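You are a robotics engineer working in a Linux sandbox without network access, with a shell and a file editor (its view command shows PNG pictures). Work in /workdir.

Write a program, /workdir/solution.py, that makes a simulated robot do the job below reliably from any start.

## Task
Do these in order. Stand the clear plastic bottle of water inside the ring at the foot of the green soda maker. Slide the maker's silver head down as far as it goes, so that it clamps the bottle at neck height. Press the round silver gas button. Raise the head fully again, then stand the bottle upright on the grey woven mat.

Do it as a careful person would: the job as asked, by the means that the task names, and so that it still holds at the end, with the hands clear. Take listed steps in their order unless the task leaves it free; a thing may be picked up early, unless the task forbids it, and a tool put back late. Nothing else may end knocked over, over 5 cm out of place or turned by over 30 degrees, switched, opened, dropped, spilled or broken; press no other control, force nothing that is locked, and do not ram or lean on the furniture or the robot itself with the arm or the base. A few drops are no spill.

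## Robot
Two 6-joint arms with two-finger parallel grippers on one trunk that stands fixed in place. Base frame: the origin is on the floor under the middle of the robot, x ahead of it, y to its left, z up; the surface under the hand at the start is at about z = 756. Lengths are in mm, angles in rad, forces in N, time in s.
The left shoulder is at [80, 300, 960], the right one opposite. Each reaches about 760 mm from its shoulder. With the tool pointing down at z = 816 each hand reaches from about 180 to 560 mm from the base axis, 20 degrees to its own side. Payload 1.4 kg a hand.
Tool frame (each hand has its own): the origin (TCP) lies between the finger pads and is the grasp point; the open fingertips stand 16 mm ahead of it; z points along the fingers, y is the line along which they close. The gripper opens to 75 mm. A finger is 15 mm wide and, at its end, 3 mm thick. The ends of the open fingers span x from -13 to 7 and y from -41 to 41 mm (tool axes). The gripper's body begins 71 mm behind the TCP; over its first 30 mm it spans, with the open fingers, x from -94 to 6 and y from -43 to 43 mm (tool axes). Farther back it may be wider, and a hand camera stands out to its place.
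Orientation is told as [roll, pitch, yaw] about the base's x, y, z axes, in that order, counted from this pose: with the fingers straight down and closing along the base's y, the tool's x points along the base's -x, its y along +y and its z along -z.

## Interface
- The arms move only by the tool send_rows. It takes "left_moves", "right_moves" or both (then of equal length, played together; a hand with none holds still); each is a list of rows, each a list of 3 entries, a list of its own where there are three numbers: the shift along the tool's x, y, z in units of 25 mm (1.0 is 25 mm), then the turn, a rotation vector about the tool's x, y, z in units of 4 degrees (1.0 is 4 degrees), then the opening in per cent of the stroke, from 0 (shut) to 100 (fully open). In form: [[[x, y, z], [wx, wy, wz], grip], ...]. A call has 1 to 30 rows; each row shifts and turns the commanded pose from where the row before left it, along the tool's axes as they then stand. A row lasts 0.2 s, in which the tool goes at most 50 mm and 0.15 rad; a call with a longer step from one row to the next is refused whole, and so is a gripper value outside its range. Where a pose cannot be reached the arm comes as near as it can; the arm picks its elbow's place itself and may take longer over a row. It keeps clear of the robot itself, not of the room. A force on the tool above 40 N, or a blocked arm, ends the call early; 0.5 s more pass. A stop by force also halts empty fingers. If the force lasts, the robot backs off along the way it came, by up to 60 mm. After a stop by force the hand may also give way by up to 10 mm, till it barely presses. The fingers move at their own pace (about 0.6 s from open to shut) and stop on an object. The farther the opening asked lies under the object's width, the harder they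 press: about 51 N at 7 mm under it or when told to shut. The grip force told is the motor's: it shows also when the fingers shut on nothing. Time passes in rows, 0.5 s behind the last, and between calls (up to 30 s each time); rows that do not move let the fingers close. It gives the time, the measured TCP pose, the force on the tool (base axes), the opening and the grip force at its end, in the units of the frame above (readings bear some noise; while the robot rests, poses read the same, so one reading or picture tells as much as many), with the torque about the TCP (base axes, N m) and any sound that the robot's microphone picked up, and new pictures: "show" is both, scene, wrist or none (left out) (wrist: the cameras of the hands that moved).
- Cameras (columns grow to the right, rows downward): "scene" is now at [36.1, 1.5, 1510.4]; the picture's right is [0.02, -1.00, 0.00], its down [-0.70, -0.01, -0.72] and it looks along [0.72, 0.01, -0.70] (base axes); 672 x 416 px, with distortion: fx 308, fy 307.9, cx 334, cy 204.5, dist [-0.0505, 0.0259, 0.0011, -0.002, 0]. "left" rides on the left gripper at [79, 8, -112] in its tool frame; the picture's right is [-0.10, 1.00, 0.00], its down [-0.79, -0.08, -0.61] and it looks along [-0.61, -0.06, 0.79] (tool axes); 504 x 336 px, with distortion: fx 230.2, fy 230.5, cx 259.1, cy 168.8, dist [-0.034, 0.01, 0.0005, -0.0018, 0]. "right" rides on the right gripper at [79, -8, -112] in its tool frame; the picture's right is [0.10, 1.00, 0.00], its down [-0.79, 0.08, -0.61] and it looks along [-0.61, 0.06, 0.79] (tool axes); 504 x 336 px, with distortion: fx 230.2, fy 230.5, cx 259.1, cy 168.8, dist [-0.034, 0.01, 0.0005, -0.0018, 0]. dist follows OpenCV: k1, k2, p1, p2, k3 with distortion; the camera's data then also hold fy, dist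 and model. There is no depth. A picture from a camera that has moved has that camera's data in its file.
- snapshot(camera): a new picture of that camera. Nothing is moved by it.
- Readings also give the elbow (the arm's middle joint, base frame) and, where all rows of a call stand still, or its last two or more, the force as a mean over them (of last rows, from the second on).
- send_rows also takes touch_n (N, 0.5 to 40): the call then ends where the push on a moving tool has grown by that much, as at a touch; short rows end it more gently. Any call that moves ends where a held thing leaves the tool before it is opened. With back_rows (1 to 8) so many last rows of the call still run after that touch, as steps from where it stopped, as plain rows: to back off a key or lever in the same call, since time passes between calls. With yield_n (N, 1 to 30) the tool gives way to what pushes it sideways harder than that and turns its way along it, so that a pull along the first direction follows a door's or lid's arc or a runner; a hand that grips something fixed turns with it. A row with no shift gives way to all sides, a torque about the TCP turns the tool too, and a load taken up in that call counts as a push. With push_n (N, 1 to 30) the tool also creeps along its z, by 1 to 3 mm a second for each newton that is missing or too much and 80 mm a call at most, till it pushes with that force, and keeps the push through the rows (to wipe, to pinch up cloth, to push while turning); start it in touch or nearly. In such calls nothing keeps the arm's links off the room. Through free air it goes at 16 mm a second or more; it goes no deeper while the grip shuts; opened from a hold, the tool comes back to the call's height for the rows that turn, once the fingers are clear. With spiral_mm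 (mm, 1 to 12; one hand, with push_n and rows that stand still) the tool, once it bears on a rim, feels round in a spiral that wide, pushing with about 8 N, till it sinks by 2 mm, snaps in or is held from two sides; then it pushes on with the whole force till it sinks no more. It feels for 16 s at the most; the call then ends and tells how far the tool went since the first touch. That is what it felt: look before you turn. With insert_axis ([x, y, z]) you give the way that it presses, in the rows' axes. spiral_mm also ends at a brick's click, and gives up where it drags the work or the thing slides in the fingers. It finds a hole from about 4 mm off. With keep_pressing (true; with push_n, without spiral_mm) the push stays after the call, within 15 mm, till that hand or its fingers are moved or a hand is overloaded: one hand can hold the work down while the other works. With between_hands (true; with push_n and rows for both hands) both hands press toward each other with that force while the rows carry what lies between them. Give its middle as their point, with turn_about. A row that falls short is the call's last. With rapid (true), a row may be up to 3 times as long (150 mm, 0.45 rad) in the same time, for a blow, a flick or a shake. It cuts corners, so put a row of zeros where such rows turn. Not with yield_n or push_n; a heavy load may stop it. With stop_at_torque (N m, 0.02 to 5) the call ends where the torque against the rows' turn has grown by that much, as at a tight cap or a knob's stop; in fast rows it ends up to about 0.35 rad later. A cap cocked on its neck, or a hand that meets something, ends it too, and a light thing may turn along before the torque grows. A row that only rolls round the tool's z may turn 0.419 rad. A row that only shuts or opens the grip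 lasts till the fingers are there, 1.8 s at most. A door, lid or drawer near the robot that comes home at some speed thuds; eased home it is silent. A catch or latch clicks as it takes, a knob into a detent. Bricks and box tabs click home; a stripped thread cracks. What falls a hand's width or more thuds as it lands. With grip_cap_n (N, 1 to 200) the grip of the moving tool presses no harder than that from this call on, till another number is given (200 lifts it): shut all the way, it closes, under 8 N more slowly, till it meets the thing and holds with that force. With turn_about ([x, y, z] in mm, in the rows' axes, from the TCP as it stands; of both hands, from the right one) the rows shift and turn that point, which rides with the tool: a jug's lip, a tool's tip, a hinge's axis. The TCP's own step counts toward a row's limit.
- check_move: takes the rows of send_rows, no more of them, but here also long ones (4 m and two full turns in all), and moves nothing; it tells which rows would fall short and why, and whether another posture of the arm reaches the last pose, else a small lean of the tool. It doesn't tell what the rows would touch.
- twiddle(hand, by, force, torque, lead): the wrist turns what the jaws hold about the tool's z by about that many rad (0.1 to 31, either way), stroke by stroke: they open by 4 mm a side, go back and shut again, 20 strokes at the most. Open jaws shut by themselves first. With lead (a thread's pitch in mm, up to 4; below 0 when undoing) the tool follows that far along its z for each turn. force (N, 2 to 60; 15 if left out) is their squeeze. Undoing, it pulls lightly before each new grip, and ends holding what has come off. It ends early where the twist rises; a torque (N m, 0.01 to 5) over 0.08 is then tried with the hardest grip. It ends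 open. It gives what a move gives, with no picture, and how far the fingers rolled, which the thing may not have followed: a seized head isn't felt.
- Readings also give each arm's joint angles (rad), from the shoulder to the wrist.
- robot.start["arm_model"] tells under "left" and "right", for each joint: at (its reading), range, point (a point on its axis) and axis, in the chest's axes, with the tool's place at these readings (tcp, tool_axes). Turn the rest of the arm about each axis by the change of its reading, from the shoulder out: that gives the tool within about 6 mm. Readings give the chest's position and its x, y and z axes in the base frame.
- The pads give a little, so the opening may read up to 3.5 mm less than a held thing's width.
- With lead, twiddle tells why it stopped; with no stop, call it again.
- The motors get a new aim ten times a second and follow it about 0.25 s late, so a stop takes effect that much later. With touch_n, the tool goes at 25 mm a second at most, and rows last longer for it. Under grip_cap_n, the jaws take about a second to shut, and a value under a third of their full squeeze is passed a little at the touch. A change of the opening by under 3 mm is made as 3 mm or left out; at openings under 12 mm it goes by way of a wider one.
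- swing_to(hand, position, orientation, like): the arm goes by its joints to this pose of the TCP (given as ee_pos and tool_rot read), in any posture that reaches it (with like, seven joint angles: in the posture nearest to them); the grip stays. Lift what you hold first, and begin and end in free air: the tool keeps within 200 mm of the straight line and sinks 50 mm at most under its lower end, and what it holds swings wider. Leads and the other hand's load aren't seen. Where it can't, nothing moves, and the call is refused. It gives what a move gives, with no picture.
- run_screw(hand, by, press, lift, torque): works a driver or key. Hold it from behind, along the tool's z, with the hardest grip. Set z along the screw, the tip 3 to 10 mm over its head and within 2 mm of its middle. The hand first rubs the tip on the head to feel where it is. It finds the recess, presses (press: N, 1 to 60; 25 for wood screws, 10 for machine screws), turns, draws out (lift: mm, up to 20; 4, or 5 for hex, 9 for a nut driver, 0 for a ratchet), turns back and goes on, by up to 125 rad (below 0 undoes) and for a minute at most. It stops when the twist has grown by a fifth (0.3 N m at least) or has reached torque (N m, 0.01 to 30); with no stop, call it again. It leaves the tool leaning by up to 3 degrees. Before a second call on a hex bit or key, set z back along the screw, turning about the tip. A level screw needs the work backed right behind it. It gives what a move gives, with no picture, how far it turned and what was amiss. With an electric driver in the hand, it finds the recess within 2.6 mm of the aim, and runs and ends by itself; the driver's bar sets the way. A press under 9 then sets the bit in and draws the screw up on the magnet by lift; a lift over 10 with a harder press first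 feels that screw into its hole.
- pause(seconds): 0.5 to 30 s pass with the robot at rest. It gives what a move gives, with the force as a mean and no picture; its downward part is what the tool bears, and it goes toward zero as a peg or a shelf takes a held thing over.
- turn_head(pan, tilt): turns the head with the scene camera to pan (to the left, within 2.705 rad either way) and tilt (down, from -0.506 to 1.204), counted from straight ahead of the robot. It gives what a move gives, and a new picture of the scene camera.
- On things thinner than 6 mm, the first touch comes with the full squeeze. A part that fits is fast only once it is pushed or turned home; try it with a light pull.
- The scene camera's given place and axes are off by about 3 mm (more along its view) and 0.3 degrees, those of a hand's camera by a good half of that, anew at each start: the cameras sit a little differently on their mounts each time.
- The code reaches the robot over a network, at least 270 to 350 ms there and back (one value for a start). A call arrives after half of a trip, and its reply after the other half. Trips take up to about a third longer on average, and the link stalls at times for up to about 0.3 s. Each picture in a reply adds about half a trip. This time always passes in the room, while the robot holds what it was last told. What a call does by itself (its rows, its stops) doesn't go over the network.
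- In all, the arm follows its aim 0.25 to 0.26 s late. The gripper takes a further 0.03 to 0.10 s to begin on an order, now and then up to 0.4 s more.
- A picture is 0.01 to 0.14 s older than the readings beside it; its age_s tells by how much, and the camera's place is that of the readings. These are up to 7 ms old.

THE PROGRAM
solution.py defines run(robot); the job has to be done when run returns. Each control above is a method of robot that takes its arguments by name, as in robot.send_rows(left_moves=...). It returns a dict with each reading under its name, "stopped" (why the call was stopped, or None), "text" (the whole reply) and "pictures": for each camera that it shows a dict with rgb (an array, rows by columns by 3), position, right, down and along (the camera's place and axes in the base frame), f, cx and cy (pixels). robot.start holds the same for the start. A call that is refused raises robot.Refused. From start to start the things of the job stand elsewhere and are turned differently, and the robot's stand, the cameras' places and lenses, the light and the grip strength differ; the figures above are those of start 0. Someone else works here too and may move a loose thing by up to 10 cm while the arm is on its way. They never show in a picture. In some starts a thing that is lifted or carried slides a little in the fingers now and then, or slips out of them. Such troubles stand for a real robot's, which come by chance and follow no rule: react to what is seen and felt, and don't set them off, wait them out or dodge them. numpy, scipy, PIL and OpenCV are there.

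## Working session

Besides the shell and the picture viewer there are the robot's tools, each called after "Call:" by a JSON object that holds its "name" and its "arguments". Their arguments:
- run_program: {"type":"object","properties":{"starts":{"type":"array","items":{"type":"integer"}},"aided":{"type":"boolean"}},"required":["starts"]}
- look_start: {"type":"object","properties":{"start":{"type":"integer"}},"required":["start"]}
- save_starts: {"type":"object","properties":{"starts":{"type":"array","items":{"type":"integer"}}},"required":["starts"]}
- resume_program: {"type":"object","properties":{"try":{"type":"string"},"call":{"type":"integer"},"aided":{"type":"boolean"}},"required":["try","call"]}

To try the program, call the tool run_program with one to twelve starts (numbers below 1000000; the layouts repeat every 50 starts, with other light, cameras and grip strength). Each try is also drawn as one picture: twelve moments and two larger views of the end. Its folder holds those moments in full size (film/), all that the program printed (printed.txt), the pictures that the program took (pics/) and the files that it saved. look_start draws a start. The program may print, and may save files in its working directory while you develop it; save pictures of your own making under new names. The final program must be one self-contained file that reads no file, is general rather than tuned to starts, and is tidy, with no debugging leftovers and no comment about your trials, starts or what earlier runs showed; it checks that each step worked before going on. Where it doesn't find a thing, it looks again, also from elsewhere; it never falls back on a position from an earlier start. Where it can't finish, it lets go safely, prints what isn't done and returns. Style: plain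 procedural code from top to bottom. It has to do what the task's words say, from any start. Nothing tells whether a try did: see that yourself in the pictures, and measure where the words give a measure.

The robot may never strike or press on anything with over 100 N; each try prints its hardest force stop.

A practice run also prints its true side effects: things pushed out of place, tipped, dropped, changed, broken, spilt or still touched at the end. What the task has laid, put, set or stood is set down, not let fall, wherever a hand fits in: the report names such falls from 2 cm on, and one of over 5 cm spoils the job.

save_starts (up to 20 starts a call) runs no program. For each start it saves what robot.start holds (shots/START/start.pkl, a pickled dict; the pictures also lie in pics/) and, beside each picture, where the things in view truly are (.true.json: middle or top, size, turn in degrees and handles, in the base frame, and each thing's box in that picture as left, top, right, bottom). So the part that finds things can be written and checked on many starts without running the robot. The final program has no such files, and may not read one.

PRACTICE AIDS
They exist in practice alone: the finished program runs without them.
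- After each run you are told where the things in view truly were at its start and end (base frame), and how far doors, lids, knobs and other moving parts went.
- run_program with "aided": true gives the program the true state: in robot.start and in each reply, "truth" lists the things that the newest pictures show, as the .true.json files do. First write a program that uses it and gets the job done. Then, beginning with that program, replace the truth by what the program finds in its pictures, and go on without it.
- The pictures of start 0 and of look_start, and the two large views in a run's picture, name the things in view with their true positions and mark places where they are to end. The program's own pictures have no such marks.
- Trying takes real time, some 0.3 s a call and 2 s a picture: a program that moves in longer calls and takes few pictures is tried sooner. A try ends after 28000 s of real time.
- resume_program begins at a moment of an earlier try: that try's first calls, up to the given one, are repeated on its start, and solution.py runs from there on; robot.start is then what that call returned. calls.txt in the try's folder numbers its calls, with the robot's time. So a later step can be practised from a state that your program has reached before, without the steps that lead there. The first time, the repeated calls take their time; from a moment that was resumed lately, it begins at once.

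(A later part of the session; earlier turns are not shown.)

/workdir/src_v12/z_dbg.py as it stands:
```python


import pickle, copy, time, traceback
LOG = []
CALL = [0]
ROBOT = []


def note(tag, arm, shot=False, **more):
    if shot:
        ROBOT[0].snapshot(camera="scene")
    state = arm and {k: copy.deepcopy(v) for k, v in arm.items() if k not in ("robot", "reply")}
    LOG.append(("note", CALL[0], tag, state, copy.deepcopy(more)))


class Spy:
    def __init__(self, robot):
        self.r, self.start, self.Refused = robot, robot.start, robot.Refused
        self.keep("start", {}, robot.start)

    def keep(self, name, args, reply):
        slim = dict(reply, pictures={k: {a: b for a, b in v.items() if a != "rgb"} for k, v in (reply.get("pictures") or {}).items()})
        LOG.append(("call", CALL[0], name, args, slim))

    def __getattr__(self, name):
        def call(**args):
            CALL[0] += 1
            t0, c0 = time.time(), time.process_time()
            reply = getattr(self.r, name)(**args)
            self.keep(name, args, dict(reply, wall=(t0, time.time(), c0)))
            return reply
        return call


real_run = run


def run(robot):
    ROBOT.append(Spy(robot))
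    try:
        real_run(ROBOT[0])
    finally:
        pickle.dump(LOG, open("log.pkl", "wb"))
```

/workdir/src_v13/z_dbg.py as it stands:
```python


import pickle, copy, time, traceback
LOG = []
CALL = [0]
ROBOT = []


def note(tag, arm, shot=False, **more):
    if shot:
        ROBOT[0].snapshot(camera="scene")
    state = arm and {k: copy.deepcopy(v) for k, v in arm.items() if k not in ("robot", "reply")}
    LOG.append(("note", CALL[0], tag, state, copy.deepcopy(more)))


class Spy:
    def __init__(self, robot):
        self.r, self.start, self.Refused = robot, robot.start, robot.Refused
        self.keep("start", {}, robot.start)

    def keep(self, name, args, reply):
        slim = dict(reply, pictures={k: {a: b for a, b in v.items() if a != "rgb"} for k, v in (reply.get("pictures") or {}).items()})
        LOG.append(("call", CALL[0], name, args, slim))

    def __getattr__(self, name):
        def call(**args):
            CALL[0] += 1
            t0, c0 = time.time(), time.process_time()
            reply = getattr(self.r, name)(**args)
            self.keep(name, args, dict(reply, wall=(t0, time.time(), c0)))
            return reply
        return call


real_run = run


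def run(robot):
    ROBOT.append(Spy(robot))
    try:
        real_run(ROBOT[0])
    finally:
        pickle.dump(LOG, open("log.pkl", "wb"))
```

```bash
cd /workdir; cat src/c_arm.py
```

```text
# ---------------------------------------------------------------- the arm's geometry

def aim(azimuth, dip=0.0, roll=0.0):
    """The tool's axes with the fingers along an azimuth, dipped below the level and rolled."""
    return turn_by(UP * azimuth) @ turn_by([0, dip - np.pi / 2, 0]) @ FINGERS_DOWN @ turn_by(UP * roll)


def azimuth_of(rotation):
    return np.arctan2(rotation[1, 2], rotation[0, 2])


def turn_between(first, second):
    return Rotation.from_matrix(first.T @ second).as_rotvec()


def pose_at(arm, joints):
    """The tool's position and axes, as the motors read them, at these joint angles."""
    out = heading(joints[0])
    side = np.cross(UP, out)
    upper, fore, link = (out * np.sin(a) + UP * np.cos(a) for a in np.cumsum(joints[1:4]) - [0, ELBOW_BEND, 0])
    z = link * np.cos(joints[4]) + side * np.sin(joints[4])
    x = turn_by(z * joints[5]) @ np.cross(side, link)
    rotation = np.c_[x, np.cross(z, x), z]
    wrist = arm["shoulder"] + SHOULDER_OUT * out + UPPER_ARM * upper + FOREARM * fore + WRIST * link
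    return wrist + rotation @ WRIST_TO_TCP, rotation


def joints_for(arm, position, rotation):
    """The joint angles at which the motors read this pose, or come nearest to it, with the elbow up."""
    x, _, z = rotation.T
    wrist = position - rotation @ WRIST_TO_TCP - arm["shoulder"]
    bearing = np.arctan2(wrist[1], wrist[0])
    out = heading(bearing)
    side = np.cross(UP, out)
    link = z - side * (z @ side)
    link /= np.linalg.norm(link)
    ahead, above = (wrist - WRIST * link) @ out - SHOULDER_OUT, (wrist - WRIST * link)[2]
    cosine = (ahead ** 2 + above ** 2 - UPPER_ARM ** 2 - FOREARM ** 2) / (2 * UPPER_ARM * FOREARM)
    bend = np.clip(np.arccos(np.clip(cosine, -1, 1)), LOWEST[2] - ELBOW_BEND, HIGHEST[2] - ELBOW_BEND)
    lean = np.arctan2(ahead, above) - np.arctan2(FOREARM * np.sin(bend), UPPER_ARM + FOREARM * np.cos(bend))
    pitch = (np.arctan2(link @ out, link[2]) - lean - bend - ELBOW_BEND + np.pi) % (2 * np.pi) - np.pi
    unrolled = np.cross(side, link)
    roll = np.arctan2(np.cross(unrolled, x) @ z, unrolled @ x)
    return np.array([bearing, lean, bend + ELBOW_BEND, pitch, np.arcsin(np.clip(z @ side, -1, 1)), roll])


def per_newton(arm, joints):
    """What the soft joints must be told on top, for the tool to push upward with one newton."""
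    heights = np.array([pose_at(arm, joints + step)[0][2] for step in 1e-4 * np.eye(6)])
    return (heights - pose_at(arm, joints)[0][2]) / 1e-4 / STIFFNESS


def read_pose(arm):
    position, angles = (arm["reply"][arm["hand"] + name] for name in ("_ee_pos", "_tool_rot"))
    return np.array(position), Rotation.from_euler("xyz", angles).as_matrix() @ FINGERS_DOWN


def corrected(arm, pose):
    """Where the tool truly is when the motors read this pose."""
    return pose[0] + arm["shift"] - UP * FLEX * arm["load"], arm["turn"] @ pose[1]


def true_pose(arm):
    return corrected(arm, read_pose(arm))


def wanted_pose(arm):
    return corrected(arm, pose_at(arm, arm["want"]))


def joints_to_reach(arm, position, rotation, load=0.0):
    return joints_for(arm, position - arm["shift"] + UP * FLEX * load, arm["turn"].T @ rotation)


def cramping(position, rotation):
    """How far the hand's camera comes into the room that the robot keeps free round its trunk."""
    return (TRUNK_CORNER - abs(position + rotation @ HAND_CAMERA)).min()


def strain(arm, position, rotation, load=0.0, shove=0.0):
    """Zero for an easy pose. It grows toward the ends of the joints' range, near the trunk, and where a lasting load
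    or a brief shove makes the arm trail its command so far that the robot would take it for blocked."""
    joints = joints_to_reach(arm, position, rotation)
    told = joints + (load + shove) * per_newton(arm, joints) if load or shove else joints
    reached = pose_at(arm, joints)[0]
    room = np.minimum([joints, told] - LOWEST, HIGHEST - [joints, told]).min()
    missed = np.linalg.norm(reached + arm["shift"] - position)
    trail, true_trail = np.linalg.norm(pose_at(arm, told)[0] - [reached, position], axis=1) if load else (0, 0)
    outstretched = np.linalg.norm((position - arm["shoulder"])[:2]) - 660 if load else 0
    blocked = max(0, trail - 52) / 5 + max(0, trail - 64) + max(0, true_trail - arm["tether"])
    blocked += 100 * max(0, abs(told - joints)[1] - 0.16)
    stiff = 30 * max(0, 0.15 - room) + 200 * max(0, 0.03 - room)
    return stiff + blocked + (missed + max(0, cramping(position, rotation), outstretched)) / 3


# ---------------------------------------------------------------- moving

def new_arm(robot, hand, side):
    """An arm's state. shift and turn correct its readings, hold tells how the bottle sits in its fingers,
    and blind lists the places and azimuths at which its camera couldn't make the bottle out."""
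    arm = dict(robot=robot, hand=hand, side=side, reply=robot.start, grip=100, tether=TETHER, blind=[],
               shoulder=np.array(robot.start["chest position"]) + [60, -300 * side, 0],
               shift=np.zeros(3), turn=np.eye(3), sighted=False, parked=False, clicked=False, hold=None)
    start_from(arm, joints_for(arm, *read_pose(arm)))
    return arm


def start_from(arm, joints):
    """want is where the joints are to be, and sent is what they were told: that, plus load, trim and drag."""
    arm.update(want=joints, sent=joints, load=0.0, trim=np.zeros(6), drag=np.zeros(6))


def swing(arm, joints):
    """Go to these joint angles outright, so that the robot's command and the one kept here agree."""
    position, rotation = pose_at(arm, joints)
    with warnings.catch_warnings():
        warnings.simplefilter("ignore")
        angles = Rotation.from_matrix(rotation @ FINGERS_DOWN).as_euler("xyz")
    arm["reply"] = arm["robot"].swing_to(hand=arm["hand"], position=position.tolist(), orientation=angles.tolist())
    start_from(arm, joints)


def rows_between(arm, first, last):
    for count in range(1, 200):
        poses = [pose_at(arm, joints) for joints in np.linspace(first, last, count + 1)]
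        steps = [((b[0] - a[0]) @ a[1], turn_between(a[1], b[1])) for a, b in zip(poses, poses[1:])]
        if all(np.linalg.norm(shift) < 48 and np.linalg.norm(turn) < 0.145 for shift, turn in steps):
            break
    return [[(shift / 25).tolist(), (turn / (4 * DEG)).tolist(), arm["grip"]] for shift, turn in steps]


def play(*parts):
    """Command one arm or both, each given with a list of joint angles, a row each.
    Raises RuntimeError if the robot stops."""
    rows = {}
    for arm, path in parts:
        path = np.clip([arm["sent"], *path], LOWEST, HIGHEST)
        rows[arm["hand"]] = [row for first, last in zip(path, path[1:]) for row in rows_between(arm, first, last)]
        arm.update(sent=path[-1], parked=False)
    count = max(map(len, rows.values()))
    for arm, _ in parts:
        rows[arm["hand"]] += [[[0, 0, 0], [0, 0, 0], arm["grip"]]] * (count - len(rows[arm["hand"]]))
    for k in range(0, count, 30):
        reply = parts[0][0]["robot"].send_rows(**{hand + "_moves": rows[hand][k:k + 30] for hand in rows}, show="none")
        for arm, _ in parts:
            arm.update(reply=reply, clicked=arm["clicked"] or "heard: click" in reply["text"])
            note("play", arm)  #DBG
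            if reply["stopped"]:
                start_from(arm, joints_for(arm, *read_pose(arm)))
        if reply["stopped"]:
            raise RuntimeError(reply["stopped"])


def follow(arm, poses, load=None, trim=None):
    """Lead the tool through true poses while the load it is to bear and the joints' trim change evenly.
    Each joint is led by its friction, and eased at the end, where friction helps to bear the load.
    Where the arm can't fold far enough or nears the trunk, the fingers dip."""
    loads = np.linspace(arm["load"], arm["load"] if load is None else load, len(poses) + 1)[1:]
    trims = np.linspace(arm["trim"], arm["trim"] if trim is None else trim, len(poses) + 1)[1:]
    want, drag, path = arm["want"], arm["drag"], []
    for (position, rotation), load, trim in zip(poses, loads, trims):
        across, last, last_drag = np.cross(UP, rotation[:, 2]), want, drag
        for dip in np.arange(0, 30) * DEG:
            dipped = turn_by(across * dip) @ rotation
            want = joints_to_reach(arm, position, dipped, load)
            drag = np.clip(last_drag + 3 * (want - last), -FRICTION, FRICTION)
            told = want + load * per_newton(arm, want) + trim + drag
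            if (np.abs([want, told]) < HIGHEST - 0.01)[:, 2:].all() and cramping(position, dipped) < 0:
                break
        else:
            raise RuntimeError("the arm can't fold that far")
        path.append(told)
    if load > 0:
        path += [told, told, told - drag * (drag * per_newton(arm, want) > 0)]
    arm.update(want=want, load=load, trim=trim, drag=drag)
    play((arm, path))


def move(arm, position, rotation=None, load=None, step=30):
    """Go straight to a true pose. The trim fits one place only, so it fades on a long way."""
    start, start_rotation = wanted_pose(arm)
    turn = np.zeros(3) if rotation is None else turn_between(start_rotation, rotation)
    way = np.linalg.norm(position - start)
    change = 0 if load is None else abs(load - arm["load"])
    count = int(max(way / step, np.linalg.norm(turn) / 0.12, change / 1.2)) + 2
    shares = np.linspace(0, 1, count + 1)[1:]
    poses = [(start + (position - start) * share, start_rotation @ turn_by(turn * share)) for share in shares]
    follow(arm, poses, load, arm["trim"] * (way < 45 and change == 0))


def settle(arm, within=1.5):
    """Trim out what friction and load keep the joints short of their aim."""
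    for _ in range(3):
        (position, rotation), (goal, goal_rotation) = read_pose(arm), pose_at(arm, arm["want"])
        askew = np.linalg.norm(turn_between(rotation, goal_rotation))
        if np.linalg.norm(position - goal) < within and askew < within * 0.7 * DEG:
            return
        short = arm["want"] - joints_for(arm, position, rotation)
        arm["drag"] = np.clip(arm["drag"] + 1.5 * short, -FRICTION, FRICTION)
        follow(arm, [wanted_pose(arm)] * 2, trim=np.clip(arm["trim"] + 0.7 * short, -0.04, 0.04))


def set_grip(arm, grip):
    if grip != arm["grip"]:
        arm["grip"] = grip
        play((arm, [arm["sent"]] * 3))


def push(arm, direction, stroke, force, helpers=()):
    """Push straight up (1) or down (-1) from about touching, a little harder each time, while a helper bears down.
    Tells whether it came to an end within the stroke: a click, or a stop that the hardest push doesn't move.
    The robot cuts a hard push short, so a stroke may take several."""
    position, rotation = wanted_pose(arm)
    start, height, arm["load"] = position[2], position[2], 0.0
    rests = [(helper, helper["want"] + helper["trim"], per_newton(helper, helper["want"])) for helper in helpers]
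    for _ in range(16):
        arm["want"] = joints_to_reach(arm, np.r_[position[:2], height], rotation)
        ramp = np.linspace(2.5, force, int(force / 5) + 2)
        loads = np.r_[ramp[1:], [force] * 4, ramp[-2::-1]]
        with contextlib.suppress(RuntimeError):
            play((arm, arm["want"] + arm["trim"] + np.outer(direction * loads, per_newton(arm, arm["want"]))),
                 *[(helper, rest - np.outer(1 + 0.55 * loads, upward)) for helper, rest, upward in rests])
        height, before = true_pose(arm)[0][2], height
        gone, gained = direction * (height - start), direction * (height - before)
        note("push", arm, force=force, gone=gone, clicked=arm["clicked"], stop=arm["reply"]["stopped"], hp=[true_pose(h)[0] for h in helpers])  #DBG
        if arm["clicked"] or (force == HARDEST and gained < 1):
            return True
        if gone > stroke + 15:
            break
        force = min(force + 3 * (gained < 15), HARDEST)
    return False


def park(arm):
    """Fold the arm high up and turn it to its own side, out of the picture."""
    if arm["parked"]:
        return
    if read_pose(arm)[0][2] < 1050:
        play((arm, [arm["sent"] - [0, 0.7, 0, 0, 0, 0]]))
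    play((arm, [np.r_[arm["sent"][0], FOLDED]]))
    swing(arm, np.r_[-0.8 * arm["side"], FOLDED])
    arm["parked"] = True


def overhead(position, rotation):
    """The pose at the safe height over a pose. The fingers dip little there, or it would be out of reach."""
    excess = max(0, -np.arcsin(rotation[2, 2]) - 12 * DEG)
    raised = turn_by(excess * heading(azimuth_of(rotation) - np.pi / 2)) @ rotation
    return np.r_[position[:2], max(position[2], SAFE_HEIGHT)], raised


def travel(arms, arm, position, rotation):
    """Bring a hand over a pose at the safe height, with the other of these arms parked."""
    for other in arms:
        if other is not arm:
            park(other)
    above, rotation = overhead(position, rotation)
    if arm["parked"]:
        arm["want"] = joints_to_reach(arm, above, rotation)
        play((arm, [np.r_[arm["want"][0], FOLDED], arm["want"]]))
    else:
        here, here_rotation = wanted_pose(arm)
        move(arm, *overhead(np.r_[here[:2], max(here[2], above[2])], here_rotation))
        move(arm, above, rotation)


def back_off(arm, distance):
    position, rotation = wanted_pose(arm)
    move(arm, position - distance * heading(azimuth_of(rotation)), load=0.0, step=15)


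def withdraw(arm):
    move(arm, *overhead(*wanted_pose(arm)))
    park(arm)
```

```bash
cd /workdir; sed -n 1,330p src/d_job.py
```

```text
# ---------------------------------------------------------------- keeping track of things and hands

def on_maker(maker, x, y, z):
    return maker["seat"] + turn_by(UP * maker["yaw"]) @ [x, y, z]


def in_makers_frame(maker, points):
    return (points - maker["seat"]) @ turn_by(UP * maker["yaw"])


def from_foot(maker, point):
    """The level way from the core of the maker's foot to a point."""
    x, y, _ = in_makers_frame(maker, point)
    middle, length, width, radius = FOOT[:4]
    x, y = np.clip([x, y], [middle - length + radius, radius - width], [middle + length - radius, width - radius])
    return (point - on_maker(maker, x, y, 0)) * [1, 1, 0]


def standing_at(maker, point):
    """The point on the maker's foot or on the table under a point."""
    return np.r_[point[:2], SEAT if np.linalg.norm(from_foot(maker, point)) < FOOT[3] else TABLE]


def look(world, *pan_tilt):
    """The head camera's picture, as the head stands or turned anew, with the camera at its true height."""
    robot = world["robot"]
    reply = robot.turn_head(pan=pan_tilt[0], tilt=pan_tilt[1]) if pan_tilt else robot.snapshot(camera="scene")
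    picture = reply["pictures"]["scene"]
    return dict(picture, position=picture["position"] + UP * world["eye_rise"])


def look_toward(world, point):
    return look(world, float(np.arctan2(point[1], point[0])), 0.95)


def look_for(world, name, find, toward=None):
    """What find returns for a picture. The head looks toward a point first, then all round."""
    found = None if toward is None else find(look_toward(world, toward))
    for pan, tilt in ((0, 0.9), (0.6, 0.9), (-0.6, 0.9), (0.3, 0.7), (-0.3, 0.7), (0.3, 1.1), (-0.3, 1.1)):
        if found is None:
            found = find(look(world, pan, tilt))
    if found is None:
        raise RuntimeError(f"{name} is nowhere in sight")
    return found


def refind_maker(picture, last):
    """The maker at its last place, where an arm may hide part of it, or elsewhere, or None.
    Its head's drop stands unless the picture clearly differs."""
    field = edge_field(picture)
    maker, score = fit_maker(picture, field, last, 5, (FOOT, COLUMN, BUTTON))
    if score < 0.35:
        maker = find_maker(picture, last["drop"], last["seat"]) or (dict(last) if score > 0.25 else None)
    if maker is None:
        return None
    drop = head_drop(picture, maker)
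    if abs(drop - last["drop"]) > 15:
        maker["drop"] = np.clip(drop, 0, HEAD_TRAVEL)
    maker = fit_maker(picture, field, maker, 2)[0]
    note("maker", None, maker=maker, score=score, drop=drop)  #DBG
    return maker


def refind_bottle(picture, world, faint=True):
    """The standing bottle's foot and axis: at its last place, tilted on the ring's rim, or elsewhere.
    None if nowhere. With faint, a weak outline near the last place will do."""
    field, maker = edge_field(picture), world["maker"]
    foot, _, score = fit_bottle(picture, field, standing_at(maker, world["bottle"]), 10)
    *tilted, tilted_score = fit_bottle(picture, field, maker["seat"] + UP * RING_HEIGHT / 2, 18, 0.08)
    if tilted_score > max(0.38, score + 0.1) and tilted[1][2] < np.cos(3 * DEG):
        note("tilted", None, foot=tilted[0], axis=tilted[1], score=tilted_score, upright=score)  #DBG
        return tilted
    foot = foot if score > 0.33 else find_bottle(picture)
    if foot is None and faint:
        foot = find_bottle(picture, world["bottle"])
    if foot is not None and standing_at(maker, foot)[2] != foot[2]:
        foot = fit_bottle(picture, field, standing_at(maker, foot), 12)[0]
    note("bottle", None, foot=foot, score=score)  #DBG
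    return None if foot is None else (foot, UP)


def track_maker(world):
    last = world["maker"]
    world["maker"] = look_for(world, "the soda maker", lambda picture: refind_maker(picture, last), last["seat"])
    return world["maker"]


def track_bottle(world):
    seat = world["maker"]["seat"]
    world["bottle"], world["axis"] = look_for(world, "the bottle", lambda picture: refind_bottle(picture, world), seat)
    return world["bottle"]


def on_mat(world, foot):
    """Whether there is weave all round the near side of a bottle that stands here."""
    picture = look_toward(world, foot)
    around = foot + 60 * np.array([[heading(np.arctan2(foot[1], foot[0]) + a) for a in np.linspace(1.6, 4.7, 20)]])
    note("mat", None, foot=foot, woven=values_at(picture, woven(picture), around).mean())  #DBG
    return values_at(picture, woven(picture), around).mean() > 0.9


def hand_picture(arm):
    return arm["robot"].snapshot(camera=arm["hand"])["pictures"][arm["hand"]]


def hand_view(arm, picture):
    """The hand's picture with its camera put where it is held to truly be."""
    axes = {name: arm["turn"] @ picture[name] for name in ("right", "down", "along")}
    return dict(picture, **axes, position=true_pose(arm)[0] + arm["turn"] @ (picture["position"] - read_pose(arm)[0]))


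def fit_hand(arm, picture, field, maker, bottle, reach, angle, samples, back=0):
    """The arm with the correction under which its picture best shows these things, and the fit's score.
    The search turns the hand about a point that lies back behind the TCP."""
    view, (position, axes) = hand_view(arm, picture), true_pose(arm)
    outlines = [] if maker is None else [maker_outline(view["position"], maker, step=5)]
    outlines += [] if bottle is None else [bottle_outline(view["position"], *bottle, step=2)]
    lever, spread = back * axes[:, 2], [reach] * 3 + [angle] * 3
    shift, rotation, score = fit_outline(view, field, np.vstack(outlines), position - lever, spread, samples)
    return dict(arm, shift=arm["shift"] + (lever - shift) @ rotation - lever, turn=rotation.T @ arm["turn"]), score


def sight(arm, picture, maker, bottle=None):
    """Correct the hand's true place from how its camera sees the maker and a standing bottle (its foot and axis).
    A first sighting of the maker alone searches widely. The bottle has the last word on the shift,
    and a large change takes a clear fit. Tells whether it worked."""
    guess, searches = arm, [(2.0, 12, 0.08, 60000, 200), (1.0, 7, 0.03, 15000), (0.8, 2.5, 0.01, 3000)]
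    for blur, *search in searches[1:] if arm["sighted"] or bottle else searches:
        guess, score = fit_hand(guess, picture, edge_field(picture, blur, 9), maker, bottle, *search)
    bottle_score = 0  #DBG
    fits = score > 0.24
    if bottle:
        guess, bottle_score = fit_hand(guess, picture, edge_field(picture, 1.3, 5), None, bottle, 3, 0, 2000)
        fits = score > 0.19 and bottle_score > 0.25
    arm["sighted"] = fits and np.linalg.norm(guess["shift"] - arm["shift"]) < (75 if score > 0.33 else 28)
    note("sight", guess, score=score, bscore=bottle_score, maker=maker, foot=bottle and bottle[0], ok=arm["sighted"])  #DBG
    if arm["sighted"]:
        arm.update(shift=guess["shift"], turn=guess["turn"])
    return arm["sighted"]


def home_in(arm, position, rotation, within, maker, bottle=None):
    """Go to a pose and sight the hand there, again while that changes its place by much."""
    for _ in range(3):
        move(arm, position, rotation, step=20)
        before = arm["shift"]
        if sight(arm, hand_picture(arm), maker, bottle) and np.linalg.norm(arm["shift"] - before) < within:
            return
    raise RuntimeError("the hand's camera can't confirm where the hand is")


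def crowding(maker, point, azimuth):
    """Zero where a level hand at the point is well clear of the maker's head and column."""
    x, y, _ = in_makers_frame(maker, point - np.outer(np.arange(0, 300, 30), heading(azimuth))).T
    return max(0, 125 - np.hypot(x - np.clip(x, 0, COLUMN[0]), y).min()) / 10


def hiding(point, azimuth):
    """Zero where a level hand at the point leaves what it holds in sight of the head camera."""
    return max(0, 45 - abs(azimuth - np.arctan2(point[1], point[0])) / DEG) / 3


def best_approach(arm, maker, point, dip, back, load=0.0, shove=0.0, roll=0.0,
                  slant=45, leeway=25, lower=0, avoid=None):
    """The cost, azimuth and dip of the easiest way to a point from a stand-off back behind it.
    The hand comes from its own side of the maker, within leeway degrees of a slant to the maker's axis.
    Its fingers may dip more than asked, or up to lower degrees less. avoid gives a further cost."""
    options = []
    for off in np.arange(-leeway, leeway + 1, 5):
        azimuth = maker["yaw"] + arm["side"] * (slant + off) * DEG
        for extra in sorted(range(-lower, 21, 2), key=abs):
            rotation, dipped = (aim(azimuth, dip + more * DEG, roll * arm["side"]) for more in (extra, extra + 10))
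            stand_off = point - back * heading(azimuth)
            reach = min(strain(arm, stand_off, rotation), strain(arm, stand_off, dipped) + 1)
            reach += strain(arm, point, rotation, load, shove)
            cost = abs(off) / 25 + abs(extra) / 5 + reach + (avoid(point, azimuth) if avoid else 0)
            options.append((cost, azimuth, dip + extra * DEG))
            if cost - reach > min(options)[0] or reach < 0.01:
                break
    return min(options)


def face_maker(arms, arm, maker):
    """Give a hand its first sighting, well clear of the maker's head."""
    if not arm["sighted"]:
        point = on_maker(maker, 0, 0, HEAD[5] + 15 - maker["drop"])
        _, azimuth, dip = best_approach(arm, maker, point, 10 * DEG, 130)
        position, rotation = point - 130 * heading(azimuth), aim(azimuth, dip)
        travel(arms, arm, position, rotation)
        home_in(arm, position, rotation, 20, maker)


def best_arm(arms, maker, plan):
    """The arm whose plan, a cost first, is cheapest, and the rest of that plan. One at work is preferred.
    The choice stands once that hand has been sighted, as its error counts in the cost."""
    while True:
        (cost, *rest), arm = min(((plan(arm), arm) for arm in arms), key=lambda it: it[0][0] + 2 * it[1]["parked"])
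        note("plan", arm, cost=cost, rest=[np.round(r / DEG) if np.ndim(r) == 0 else r.round() for r in rest])  #DBG
        if cost > 35:
            raise RuntimeError("out of both arms' reach")
        if arm["sighted"]:
            return arm, *rest
        face_maker(arms, arm, maker)


# ---------------------------------------------------------------- handling the bottle

def holds_bottle(arm):
    return arm["hold"] is not None and 36 < arm["reply"][arm["hand"] + "_width"] < 50


def held_bottle(arm):
    """The held bottle's foot and axis, from the hand's place and how it sits in the fingers."""
    position, rotation = true_pose(arm)
    return position + rotation @ arm["hold"]["foot"], rotation @ aim(0, arm["hold"]["dip"])[2]


def holding_pose(arm, foot, azimuth, under_head=False):
    """The hand's pose that puts the held bottle's foot at a point. Under the maker's head
    the neck leans back toward the hand, so that the fingers stay clear."""
    lean = arm["hold"]["lean"] * under_head
    rotation = aim(azimuth, arm["hold"]["dip"] - lean)
    return foot + UP * BOTTLE[0][1] * np.sin(lean) - rotation @ arm["hold"]["foot"], rotation


def bear(arm, foot, azimuth, under_head=False, step=10, within=3):
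    """Bring the held bottle's foot to a point. A lift that friction holds back is cut short, and is tried harder.
    If that fails too, this arm's further plans keep to easier postures."""
    for extra in (0, 0.6, 1.2):
        with contextlib.suppress(RuntimeError):
            move(arm, *holding_pose(arm, foot, azimuth, under_head), BOTTLE_WEIGHT + extra, step)
            return settle(arm, within + 5 * extra)
        if not holds_bottle(arm):
            raise RuntimeError("the bottle has left the fingers")
        swing(arm, arm["want"])
    arm["tether"] -= 5
    raise RuntimeError("the arm is blocked")


def plan_taking(arm, maker, foot):
    """The easiest way to the bottle's neck, clear of the maker and of views that have failed."""
    in_maker = foot[2] >= SEAT
    blind = np.array([azimuth for place, azimuth in arm["blind"] if np.linalg.norm(place - foot) < 30])

    def avoid(neck, azimuth):
        cost = 0 if in_maker else crowding(maker, neck, azimuth)
        return cost + np.maximum(0, 30 - abs(azimuth - blind) / DEG).sum() / 4

    back = 110 if in_maker else 70
    return best_approach(arm, maker, foot + UP * NECK, -4 * DEG, back, BOTTLE_WEIGHT, leeway=45, avoid=avoid)


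def plan_entering(arm, maker, dip=-LEAN):
    neck = maker["seat"] + UP * (NECK + HOVER)
    return best_approach(arm, maker, neck, dip, 110, BOTTLE_WEIGHT, leeway=35, avoid=hiding)[:2]


def take_bottle(arms, arm, world):
    """Close the fingers on the neck of the standing bottle and lift it a little. Returns the hand's azimuth."""
    maker, foot, axis = world["maker"], world["bottle"], world["axis"]
    in_maker, bottle = foot[2] >= SEAT, (foot, axis)
    _, azimuth, dip = plan_taking(arm, maker, foot)
    rotation = aim(azimuth, dip)
    neck = foot + axis * NECK
    grasp, close_up, stand_off = (neck - (GRIP_AHEAD + back) * heading(azimuth)
                                  for back in (0, 22, 110 if in_maker else 70))
    travel(arms, arm, stand_off, rotation)
    set_grip(arm, 100)
    for position, within, seen in ((stand_off, 14, None if in_maker else bottle), (close_up, 8, bottle)):
        now = refind_bottle(look(world), world, faint=False)
        if now and np.linalg.norm(now[0] + now[1] * NECK - neck) > 10:
            raise RuntimeError("the bottle has been moved")
        try:
            home_in(arm, position, rotation, within, maker, seen)
        except RuntimeError:
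            arm["blind"].append((foot, azimuth))
            raise
    move(arm, grasp, rotation, step=8)
    settle(arm, 2.5)
    position, rotation = true_pose(arm)
    dip = -np.arcsin(axis @ rotation[:, 2])
    arm["hold"] = dict(foot=(foot - position) @ rotation * [1, 0, 1], dip=dip, lean=LEAN + dip / 3, nudges=0)
    set_grip(arm, 0)
    note("taken", arm, shot=True)  #DBG
    if not holds_bottle(arm):
        raise RuntimeError("the fingers missed the bottle's neck")
    bear(arm, foot + UP * HOVER, azimuth, in_maker, 5)
    check_hold(arm, hand_picture(arm))
    return azimuth


def check_hold(arm, picture):
    """See in the hand's picture that the bottle is still in the fingers, and note how far it has slid."""
    view, (foot, axis) = hand_view(arm, picture), held_bottle(arm)
    field, outline = edge_field(picture, 0.8, 9), bottle_outline(view["position"], foot, axis, step=3)
    shift, _, score = fit_outline(view, field, outline, foot + NECK * axis, [2, 2, 5, 0.03, 0.03, 0])
    note("hold", arm, slid=shift, turned=turn_between(np.eye(3), _) / DEG, score=score, shot=True)  #DBG
    if not holds_bottle(arm):
        raise RuntimeError("the bottle has left the fingers")
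    if score > 0.2 and shift[2] < -4:
        arm["hold"]["foot"] = arm["hold"]["foot"] + shift[2] * axis @ true_pose(arm)[1]


def route(maker, start, start_azimuth, goal, azimuth):
    """The bottle's foot and the hand's azimuth along a way low over the table, round the front of the maker's foot."""
    ends = -in_makers_frame(maker, [start, goal]) @ [1, 1j, 0]
    first, last = np.c_[abs(ends), np.angle(ends), [start_azimuth, azimuth]]
    length = np.hypot(*(last - first)[:2] * [1, abs(ends).mean()])
    count = int(max(length / 14, abs(azimuth - start_azimuth) / 0.06)) + 2
    way = []
    for distance, bearing, azimuth in np.linspace(first, last, count + 1)[1:]:
        foot = np.r_[(maker["seat"] - distance * heading(maker["yaw"] + bearing))[:2], TABLE + HOVER]
        away = from_foot(maker, foot)
        way.append((foot + away * max(0, FOOT_BERTH / (np.linalg.norm(away) + 1e-6) - 1), azimuth))
    return way


def gates(maker, foot, azimuth):
    """Where a route to or from this place may end, each with a cost.
    The ring's gates lie beside the maker's foot, the best one right behind the hand."""
    if foot[2] < SEAT:
        return [(0, foot)]
    return [(abs(off) / 40, foot - 140 * heading(azimuth + off * DEG)) for off in sorted(range(-80, 81, 20), key=abs)
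            if np.cos(azimuth + off * DEG - maker["yaw"]) > np.cos(117 * DEG)]


def plan_route(arm, maker, start, start_azimuth, goal, azimuth):
    """The cost of the easiest route between two places, and its first and last gate."""
```

```bash
cd /workdir; sed -n 331,800p src/d_job.py
```

```text
    best = np.inf, start, goal
    pairs = itertools.product(gates(maker, start, start_azimuth), gates(maker, goal, azimuth))
    for (leaving, first), (entering, last) in pairs:
        if leaving + entering < best[0]:
            way = route(maker, first, start_azimuth, last, azimuth)
            worst = max(strain(arm, foot + UP * NECK, aim(facing, 6 * DEG), BOTTLE_WEIGHT) for foot, facing in way)
            best = min(best, (leaving + entering + worst / 2, first, last), key=lambda option: option[0])
    return best


def plan_carrying(arm, maker, foot, cost, azimuth, goal):
    """The cost of taking the bottle and carrying it to a goal, given the cost and azimuth there."""
    taking, start_azimuth, _ = plan_taking(arm, maker, foot)
    return [taking + cost + plan_route(arm, maker, foot, start_azimuth, goal, azimuth)[0]]


def carry(arm, maker, goal, azimuth):
    position, rotation = wanted_pose(arm)
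    way = route(maker, position + rotation @ arm["hold"]["foot"], azimuth_of(rotation), goal, azimuth)
    follow(arm, [holding_pose(arm, *point) for point in way], trim=np.zeros(6))


def lift_out(arm, maker, gate, azimuth):
    """Take the held bottle off the maker's foot and down to the table's level at a gate."""
    bear(arm, maker["seat"] + (gate - maker["seat"]) / 3 + UP * HOVER, azimuth, True)
    bear(arm, gate + UP * HOVER, azimuth, within=10)
    bear(arm, np.r_[gate[:2], TABLE + HOVER], azimuth, within=10)


def touch_down(arm, spot, azimuth, under_head=False):
    """Lower the held bottle onto a spot and hand its weight over. The robot may stop the arm at the touch."""
    pose = holding_pose(arm, spot, azimuth, under_head)
    with contextlib.suppress(RuntimeError):
        move(arm, *pose, step=5)
    if not holds_bottle(arm):
        raise RuntimeError("the bottle has left the fingers")
    move(arm, *pose, load=0.0)


def let_go(arm, distance):
    """Slacken the arm, open the fingers and draw back. Opening can shift the robot's command, so it is set anew."""
    resting = joints_for(arm, *read_pose(arm))
    play((arm, [resting] * 2))
    start_from(arm, resting)
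    set_grip(arm, 100)
    arm["hold"] = None
    back_off(arm, distance)
    swing(arm, arm["want"])


def ring_error(arm, world, seated=False):
    """Where the head camera sees the held bottle's foot: from the ring's middle, and from where it was held to be.
    Beside the maker, where its outline may be too faint to trust, the arm's own reckoning will do."""
    picture, (foot, axis) = look(world), held_bottle(arm)
    field = edge_field(picture)
    maker, score = fit_maker(picture, field, world["maker"], 3)
    z = SEAT + BOTTLE[0][1] * np.linalg.norm(axis[:2]) if seated else foot[2]
    seen, _, bottle_score = fit_bottle(picture, field, np.r_[foot[:2], z], 8, 0.02, axis, 195)
    note("ring", arm, maker=maker, score=score, seen=seen, axis=_, held=(foot, axis), bscore=bottle_score)  #DBG
    faint = bottle_score < 0.3
    if score < 0.25 or (faint and standing_at(maker, foot)[2] == SEAT):
        raise RuntimeError("the bottle or the ring is not where it should be")
    world["maker"], seen = maker, foot if faint else seen
    return (seen - maker["seat"]) * [1, 1, 0], (seen - foot) * [1, 1, 0]


def hover_over(arm, world, offset, azimuth, within):
    """Bring the bottle's foot over a point near the ring's middle, by what the head camera sees.
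    If the maker gives way, the fingers have met its head, and the neck leans farther back."""
    under_head, hold = np.linalg.norm(offset) < 70, arm["hold"]
    for _ in range(4):
        seat = world["maker"]["seat"]
        bear(arm, seat + offset + UP * HOVER, azimuth, under_head, within=min(within, 3))
        error, surprise = ring_error(arm, world)
        hold["foot"] = hold["foot"] + surprise @ true_pose(arm)[1]
        if under_head and (world["maker"]["seat"] - seat) @ heading(azimuth) > 1.5:
            if hold["nudges"] == 2:
                raise RuntimeError("the hand keeps pushing the maker")
            hold.update(lean=hold["lean"] + 2 * DEG, nudges=hold["nudges"] + 1)
        elif np.linalg.norm(error - offset) < within:
            return


def recover(arm, world):
    """After trouble: set down the bottle if it is still held, and draw the hand back and up."""
    if arm["parked"] or "maker" not in world:
        return
    maker, rotation = world["maker"], wanted_pose(arm)[1]
    azimuth = azimuth_of(rotation)
    if arm["hold"] is not None:
        world["bottle"] = held_bottle(arm)[0]
        if holds_bottle(arm) and np.linalg.norm(from_foot(maker, world["bottle"])) < FOOT_BERTH - 15:
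            with contextlib.suppress(RuntimeError):
                bear(arm, np.r_[world["bottle"][:2], SEAT + HOVER], azimuth, True, 5)
                lift_out(arm, maker, plan_route(arm, maker, maker["seat"], azimuth, maker["seat"], azimuth)[1], azimuth)
        if holds_bottle(arm):
            world["bottle"] = standing_at(maker, held_bottle(arm)[0])
            with contextlib.suppress(RuntimeError):
                touch_down(arm, world["bottle"], azimuth, world["bottle"][2] == SEAT)
        let_go(arm, 40)
    back_off(arm, 80 if crowding(maker, wanted_pose(arm)[0], azimuth) else 0)
    withdraw(arm)
    if not arm["sighted"]:
        arm.update(shift=np.zeros(3), turn=np.eye(3))
    arm["sighted"] = False


# ---------------------------------------------------------------- the job's steps

def survey(arms, world):
    """Find the maker and the bottle. How large the maker looks tells the head camera's true height."""
    for arm in arms:
        park(arm)
    maker = look_for(world, "the soda maker", lambda picture: find_maker(picture, 0))
    picture = look_toward(world, maker["seat"])
    outline = maker_outline(picture["position"], maker)
    shift = fit_outline(picture, edge_field(picture), outline, maker["seat"], [7, 4, 5, 0, 0, 0.03], 10000)[0]
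    note("eye", None, shift=shift)  #DBG
    world["eye_rise"] -= shift[2]
    world["maker"] = dict(maker, seat=maker["seat"] + shift * [1, 1, 0])
    world["bottle"] = look_for(world, "the bottle", find_bottle, maker["seat"])


def stands_in_ring(world):
    maker, picture = track_maker(world), look(world)
    foot, axis, score = fit_bottle(picture, edge_field(picture), maker["seat"], 6, 0.04)
    note("seated", None, foot=foot, axis=axis, score=score, maker=maker)  #DBG
    world.update(bottle=foot, axis=axis)
    return score > 0.25 and np.linalg.norm(foot - maker["seat"]) < 10 and axis[2] > np.cos(2.2 * DEG)


def bottle_into_ring(arms, world):
    """Carry the bottle by its neck to a gate, lift it over the ring, and stand it in the middle."""
    maker, foot = track_maker(world), track_bottle(world)
    if np.linalg.norm(foot - maker["seat"]) < 10 and stands_in_ring(world):
        return
    arm, = best_arm(arms, maker, lambda arm: plan_carrying(arm, maker, foot, *plan_entering(arm, maker), maker["seat"]))
    azimuth = take_bottle(arms, arm, world)

    if foot[2] < SEAT:
        maker = track_maker(world)
        taken, azimuth = azimuth, plan_entering(arm, maker, arm["hold"]["dip"] - arm["hold"]["lean"])[1]
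        gate = plan_route(arm, maker, foot, taken, maker["seat"], azimuth)[2]
        note("gate", arm, gate=gate, azimuth=azimuth / DEG)  #DBG
        carry(arm, maker, gate, azimuth)
        bear(arm, gate + UP * HOVER, azimuth, within=10)
        check_hold(arm, hand_picture(arm))
        hover_over(arm, world, gate - maker["seat"], azimuth, 10)
    offset = np.zeros(3)
    for _ in range(3):
        hover_over(arm, world, offset, azimuth, 2)
        touch_down(arm, world["maker"]["seat"] + offset, azimuth, True)
        error = ring_error(arm, world, True)[0]
        if np.linalg.norm(error) < 4.5:
            break
        offset = np.clip(offset - 0.6 * error, -6, 6)
        hanging = held_bottle(arm)[0][2] - SEAT - 5
        if hanging > 3:
            arm["hold"]["foot"] = arm["hold"]["foot"] - UP * hanging @ true_pose(arm)[1]
    let_go(arm, 110)
    if not stands_in_ring(world):
        raise RuntimeError("the bottle doesn't stand within the ring")
    sight(arm, hand_picture(arm), world["maker"])


def lower_head(arms, world):
    """Push the head's top down with shut fingertips, as far as it goes."""
    maker = track_maker(world)
    if maker["drop"] == HEAD_TRAVEL:
        return
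    top = on_maker(maker, 10, 0, HEAD[5] - maker["drop"] + TIP_BELOW_TCP)
    plan = functools.partial(best_approach, maker=maker, point=top, dip=12 * DEG, back=60, shove=-23, slant=60)
    arm, azimuth, dip = best_arm(arms, maker, plan)
    above = np.r_[top[:2], SEAT + HEAD[5] + 40]
    travel(arms, arm, above, aim(azimuth, dip))
    set_grip(arm, 0)
    arm["clicked"] = False
    move(arm, top, aim(azimuth, dip), step=10)
    if push(arm, -1, HEAD_TRAVEL - maker["drop"], 12):
        world["maker"] = dict(maker, drop=HEAD_TRAVEL)
    move(arm, above, aim(azimuth, dip))
    back_off(arm, 110)
    if track_maker(world)["drop"] < HEAD_TRAVEL:
        raise RuntimeError("the head is not all the way down")


def plan_press(arm, maker):
    above = on_maker(maker, BUTTON[0] - 15, 0, BUTTON[5] + TIP_BELOW_TCP + BUTTON_BERTH)
    return best_approach(arm, maker, above, 12 * DEG, 90, leeway=45, lower=10)


def press_button(arms, world):
    """Press the button with shut fingertips, and listen for its click."""
    maker = track_maker(world)
    arm, azimuth, dip = best_arm(arms, maker, lambda arm: plan_press(arm, maker))
    rotation = aim(azimuth, dip)
    button = on_maker(maker, BUTTON[0], 0, BUTTON[5] + TIP_BELOW_TCP) - 16 * heading(azimuth)
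    above = button + UP * BUTTON_BERTH
    stand_off = above - 90 * heading(azimuth)
    travel(arms, arm, stand_off, rotation)
    set_grip(arm, 0)
    move(arm, stand_off, rotation)
    move(arm, above, rotation, step=15)
    settle(arm, 3)
    arm["clicked"] = False
    with contextlib.suppress(RuntimeError):
        move(arm, button, step=6)
        move(arm, button, load=-6)
    note("pressed", arm, clicked=arm["clicked"], stop=arm["reply"]["stopped"])  #DBG
    push(arm, -1, 25, 15)
    move(arm, above, rotation, load=0.0, step=12)
    back_off(arm, 200 if np.cos(azimuth - maker["yaw"]) < 0.9 else 120)
    if not arm["clicked"]:
        raise RuntimeError("the gas button didn't click")


def steady_maker(arms, arm, maker):
    """Lay shut fingertips on the maker's foot, behind the ring or else before it. Tells whether they reach there."""
    for x, slant in ((49, 55), (-41, 35)):
        tip = on_maker(maker, x, -41 * arm["side"], 3)
        cost, azimuth, dip = best_approach(arm, maker, tip, 35 * DEG, 70, shove=-18, roll=np.pi / 2,
                                           slant=slant, leeway=15, lower=10)
        note("plan", arm, cost=cost, rest=[azimuth / DEG, dip / DEG])  #DBG
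        if cost < 8:
            break
    else:
        return False
    rotation, looking = (aim(azimuth, angle, arm["side"] * np.pi / 2) for angle in (dip, 18 * DEG))
    position = tip - 16 * rotation[:, 2]
    lookout = np.r_[(position - 125 * heading(azimuth))[:2], SEAT + NECK], looking
    face_maker(arms, arm, maker)
    travel(arms, arm, *lookout)
    set_grip(arm, 0)
    home_in(arm, *lookout, 14, maker)
    move(arm, position + UP * 40 - 80 * heading(azimuth), rotation)
    move(arm, position + UP * 20, rotation, step=12)
    settle(arm, 3)
    move(arm, position, rotation, step=6)
    return True


def plan_fork(arm, maker):
    point = on_maker(maker, 33, -26 * arm["side"], (HEAD[4] + HEAD[5]) / 2 - maker["drop"])
    return *best_approach(arm, maker, point, -5 * DEG, 110, shove=30, roll=np.pi / 2, slant=55, leeway=10), point


def raise_head(arms, world):
    """One hand's open jaws, one above the other, fork the head's side next to the bottle's neck.
    The other hand holds the maker down, which would tip otherwise."""
    maker = track_maker(world)
    if maker["drop"] == 0:
        return
    arm, azimuth, dip, fork = best_arm(arms, maker, lambda arm: plan_fork(arm, maker))
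    rotation = aim(azimuth, dip, arm["side"] * np.pi / 2)
    helpers = [other for other in arms if other is not arm and steady_maker(arms, other, maker)]
    travel([arm] if helpers else arms, arm, fork - 110 * heading(azimuth), rotation)
    set_grip(arm, 100)
    home_in(arm, fork - 110 * heading(azimuth), rotation, 14, maker)
    home_in(arm, fork - 65 * heading(azimuth), rotation, 8, maker)
    move(arm, fork, rotation, step=10)
    settle(arm, 3)
    note("forked", arm, shot=True)  #DBG
    arm["clicked"] = False
    move(arm, fork + UP * 15, step=6)
    if push(arm, 1, maker["drop"], 18, helpers):
        world["maker"] = dict(maker, drop=0)
    risen = maker["drop"] if arm["clicked"] else min(true_pose(arm)[0][2] - 15 - fork[2], maker["drop"])
    move(arm, fork + UP * (risen + 3), rotation)
    back_off(arm, 120)
    for helper in helpers:
        move(helper, wanted_pose(helper)[0] + UP * 55, step=12)
        back_off(helper, 110)
        withdraw(helper)
    if track_maker(world)["drop"] > 0:
        raise RuntimeError("the head is not all the way up")


def plan_setting(arm, maker, mat):
    """The cost, azimuth and place of the best spot for this arm: near the mat's middle, and clear of the trunk."""
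    spots, depths = mat
    best = np.inf, 0.0, spots[0]
    for spot, depth in zip(spots[::37], depths[::37]):
        neck = spot + UP * (NECK + HOVER)
        radial = np.arctan2(*(spot - arm["shoulder"])[1::-1])
        off_middle = max(0, 120 - depth) / 12 + np.linalg.norm(spot - spots.mean(0)) / 40
        if spot[0] > 245 and off_middle < best[0]:
            for azimuth in radial + arm["side"] * np.array([0, 15, 30]) * DEG:
                cost = off_middle + crowding(maker, neck, azimuth)
                cost += strain(arm, neck, aim(azimuth, -4 * DEG), BOTTLE_WEIGHT)
                if cost < best[0]:
                    best = cost, azimuth, spot
    return best


def bottle_onto_mat(arms, world):
    """Carry the bottle by its neck out of the ring and low over the table, and stand it on the mat."""
    for arm in arms:
        park(arm)
    mat = look_for(world, "the mat", find_mat)
    mat = look_for(world, "the mat", find_mat, mat[0].mean(0))
    maker, foot = track_maker(world), track_bottle(world)
    if foot[2] == TABLE and on_mat(world, foot):
        return
    arm, = best_arm(arms, maker, lambda arm: plan_carrying(arm, maker, foot, *plan_setting(arm, maker, mat)))
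    _, azimuth, spot = plan_setting(arm, maker, mat)
    taken = take_bottle(arms, arm, world)
    if foot[2] >= SEAT:
        lift_out(arm, maker, plan_route(arm, maker, foot, taken, spot, azimuth)[1], taken)
    check_hold(arm, hand_picture(arm))
    note("spot", arm, spot=spot, azimuth=azimuth / DEG)  #DBG
    carry(arm, maker, spot, azimuth)
    check_hold(arm, hand_picture(arm))
    bear(arm, spot + UP * (HOVER - 3), azimuth)
    touch_down(arm, spot, azimuth)
    note("down", arm, shot=True)  #DBG
    let_go(arm, 70)
    world["bottle"] = spot
    withdraw(arm)
    if not on_mat(world, track_bottle(world)):
        raise RuntimeError("the bottle doesn't stand on the mat")


def run(robot):
    arms = [new_arm(robot, "right", 1), new_arm(robot, "left", -1)]
    world = dict(robot=robot, eye_rise=0.0)
    steps = [(survey, "find the soda maker and the bottle"),
             (bottle_into_ring, "stand the bottle in the ring"),
             (lower_head, "slide the head down"),
             (press_button, "press the gas button"),
             (raise_head, "raise the head"),
             (bottle_onto_mat, "stand the bottle on the mat")]
    for number, (step, name) in enumerate(steps):
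        for _ in range(5):
            try:
                note("step", None, name=name)  #DBG
                step(arms, world)
                break
            except (RuntimeError, robot.Refused) as trouble:
                print(f"Trouble, trying to {name}: {trouble}")
                note("trouble", None, text=str(trouble))  #DBG
                for arm in arms + arms:
                    try:
                        recover(arm, world)
                    except (RuntimeError, robot.Refused) as trouble:
                        print(f"Trouble, drawing the {arm['hand']} hand back: {trouble}")
        else:
            print("Not done:", "; ".join(name for _, name in steps[number:]))
            return
    print("Done: the water is fizzed and the bottle stands on the mat.")
```

```bash
cd /workdir; ls runs | tail -30; cat build.py; cat src/z_drop.py; cat dev/ed.py; cat dev/rl.py
```

```text
042_start660067
042_start670000
042_start680003
042_start690004
042_start700006
042_start710007
042_start720008
042_start730009
042_start740010
042_start750013
043_start760015
043_start770016
043_start780019
043_start790020
043_start800021
043_start810022
043_start820024
043_start830025
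043_start840026
043_start850028
043_start860030
043_start870031
044_start0
044_start1
044_start11
044_start167
044_start3
044_start36
044_start42
044_start9
import sys,re
src=''.join(open(f'/workdir/src/{n}.py').read() for n in ('a_head','b_see','c_arm','d_job'))
src=re.sub(r'(?m)^ *print\(.*#DBG\n','',src)
if 'final' in sys.argv: out=re.sub(r'(?m)^.*#DBG\n','',src)
else: out=src+open('/workdir/src/z_dbg.py').read()
if 'noshot' in sys.argv: out=out.replace('    if shot:\n','    if False:\n')
if 'ring' in sys.argv: out=out.replace('in enumerate(steps):','in enumerate(steps[:2]):')
if 'probe' in sys.argv: out+=open('/workdir/src/z_probe.py').read()
if 'drop' in sys.argv: out+=open('/workdir/src/z_drop.py').read()
open('/workdir/solution.py','w').write(out)
open('/workdir/dev/sol.py','w').write(re.sub(r'(?m)^.*#DBG\n','',src))
print(len(out.split('\n')),'lines')


real_lift_out, real_hover = lift_out, hover_over
DROPS = {"in": 1, "out": 1}
DRNG = np.random.default_rng()


def drop(arm, maker, azimuth, which):
    DROPS[which] -= 1
    d, a = DRNG.uniform(12, 42), DRNG.uniform(-0.6, 0.6)
    bear(arm, maker["seat"] - d * heading(azimuth + a) + UP * HOVER, azimuth, True)
    set_grip(arm, 100)
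    T = {t["name"]: t for t in ROBOT[0].snapshot(camera="scene")["truth"]}
    b = T.get("soda bottle")
    print("dropped", which, "%.0f mm %.0f deg" % (d, a / DEG), b and (b["centre"], b["tilt"], b["foot_top_z"]))
    raise RuntimeError("emulated slip")


def hover_over(arm, world, offset, azimuth, within):
    if within == 2 and DROPS["in"]:
        drop(arm, world["maker"], azimuth, "in")
    real_hover(arm, world, offset, azimuth, within)


def lift_out(arm, maker, gate, azimuth):
    if DROPS["out"] and not DROPS["in"]:
        drop(arm, maker, azimuth, "out")
    real_lift_out(arm, maker, gate, azimuth)


def lower_head(arms, world):
    pass


press_button = raise_head = lower_head
def rep(p,pairs):
    p='/workdir/src/'+p+'.py'; s=open(p).read()
    for a,b in pairs:
        assert s.count(a)==1,(p,a[:60],s.count(a))
        s=s.replace(a,b)
    open(p,'w').write(s)
import pickle,sys,glob,json,cv2,numpy as np
import sol
from sol import DEG,UP
np.set_printoptions(precision=1,suppress=True,linewidth=220)
def folder(run,s=None): return sorted(glob.glob(f'/workdir/runs/{int(run):03d}_start{"*" if s is None else s}'),key=lambda f:int(f.split('start')[1]))
def load(f): return pickle.load(open(f+'/log.pkl','rb'))
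def pictures(f,L,cam):
    """call number -> picture with rgb"""
    fs=sorted(glob.glob(f'{f}/pics/*_{cam}.png')); cs=[e for e in L if e[0]=='call' and cam in e[4]['pictures']]
    return {e[1]:(e[4]['pictures'][cam],p) for e,p in zip(cs,fs)}
def pic(P,k):
    k=max(i for i in P if i<=k); c,p=P[k]; return dict(c,rgb=cv2.imread(p)[...,::-1].copy())
def walk(L):
    T={}; r={}
    for e in L:
        if e[0]=='call':
            if 'left_ee_pos' in e[4] or 'right_ee_pos' in e[4]: r={**r,**e[4]}
            if e[4]['pictures']:
                for t in e[4].get('truth') or []: T[t['name']]=t
        yield e,r,T
def fmt(v):
    if isinstance(v,dict) and 'seat' in v: return f"{v['seat'][:2]}/{v['yaw']/DEG:.1f}/{v['drop']:.0f}"
    if isinstance(v,tuple): return '('+' '.join(fmt(x) for x in v)+')'
    if isinstance(v,np.ndarray): return str(v) if abs(np.linalg.norm(v)-1)>1e-3 else 'ax'+str(v[:2]/DEG)
    if isinstance(v,(float,np.floating)): return f'{v:.2f}'
    return str(v)[:90]
def show(f,tags=None,lo=0,hi=9999):
    for e,r,T in walk(load(f)):
        if e[0]!='note' or not lo<=e[1]<=hi or (tags and e[2] not in tags) or (not tags and e[2]=='play'): continue
        _,k,tag,a,more=e; o=[k,f"{r['time_s']:.0f}s",tag]
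        if a:
            a=dict(a,reply=r); p,R=sol.read_pose(a); wp,wR=sol.pose_at(a,a['want']); h=a['hand']
            o+=[h[0].upper(),(p+a['shift']).round()]
            if tag=='play': o+=['dp',p-wp,'dR',sol.turn_between(wR,R)/DEG,f"ld{a['load']:.1f}",'F',r[h+'_ft_force'],'w',r[h+'_width'],(r['stopped'] or '')[:40]]
            if tag=='sight': o+=['sh',a['shift'].round(),'tn',sol.turn_between(np.eye(3),a['turn'])/DEG]
        o+=[f'{n}={fmt(v)}' for n,v in more.items() if not(tag=='sight' and n in('maker','foot'))]
        b=T.get('soda bottle'); s=T.get('soda maker bottle seat')
        if tag in('ring','seated','taken','hold','bottle','mat') and b and s: o+=['|TRUE b-s',np.array(b['centre'])[:2]-s['top'][:2],'tilt',b['tilt'],'z',b['foot_top_z'][0]]
        if tag=='maker' and s: o+=['|TRUE',s['top'],s['yaw']+90,T.get('soda maker head',{}).get('now')]
        print(*o)
if __name__=='__main__':
    a=sys.argv; show(folder(a[1],a[2])[0],a[3].split(',') if len(a)>3 and a[3]!='-' else None,*map(int,a[4:]))
```

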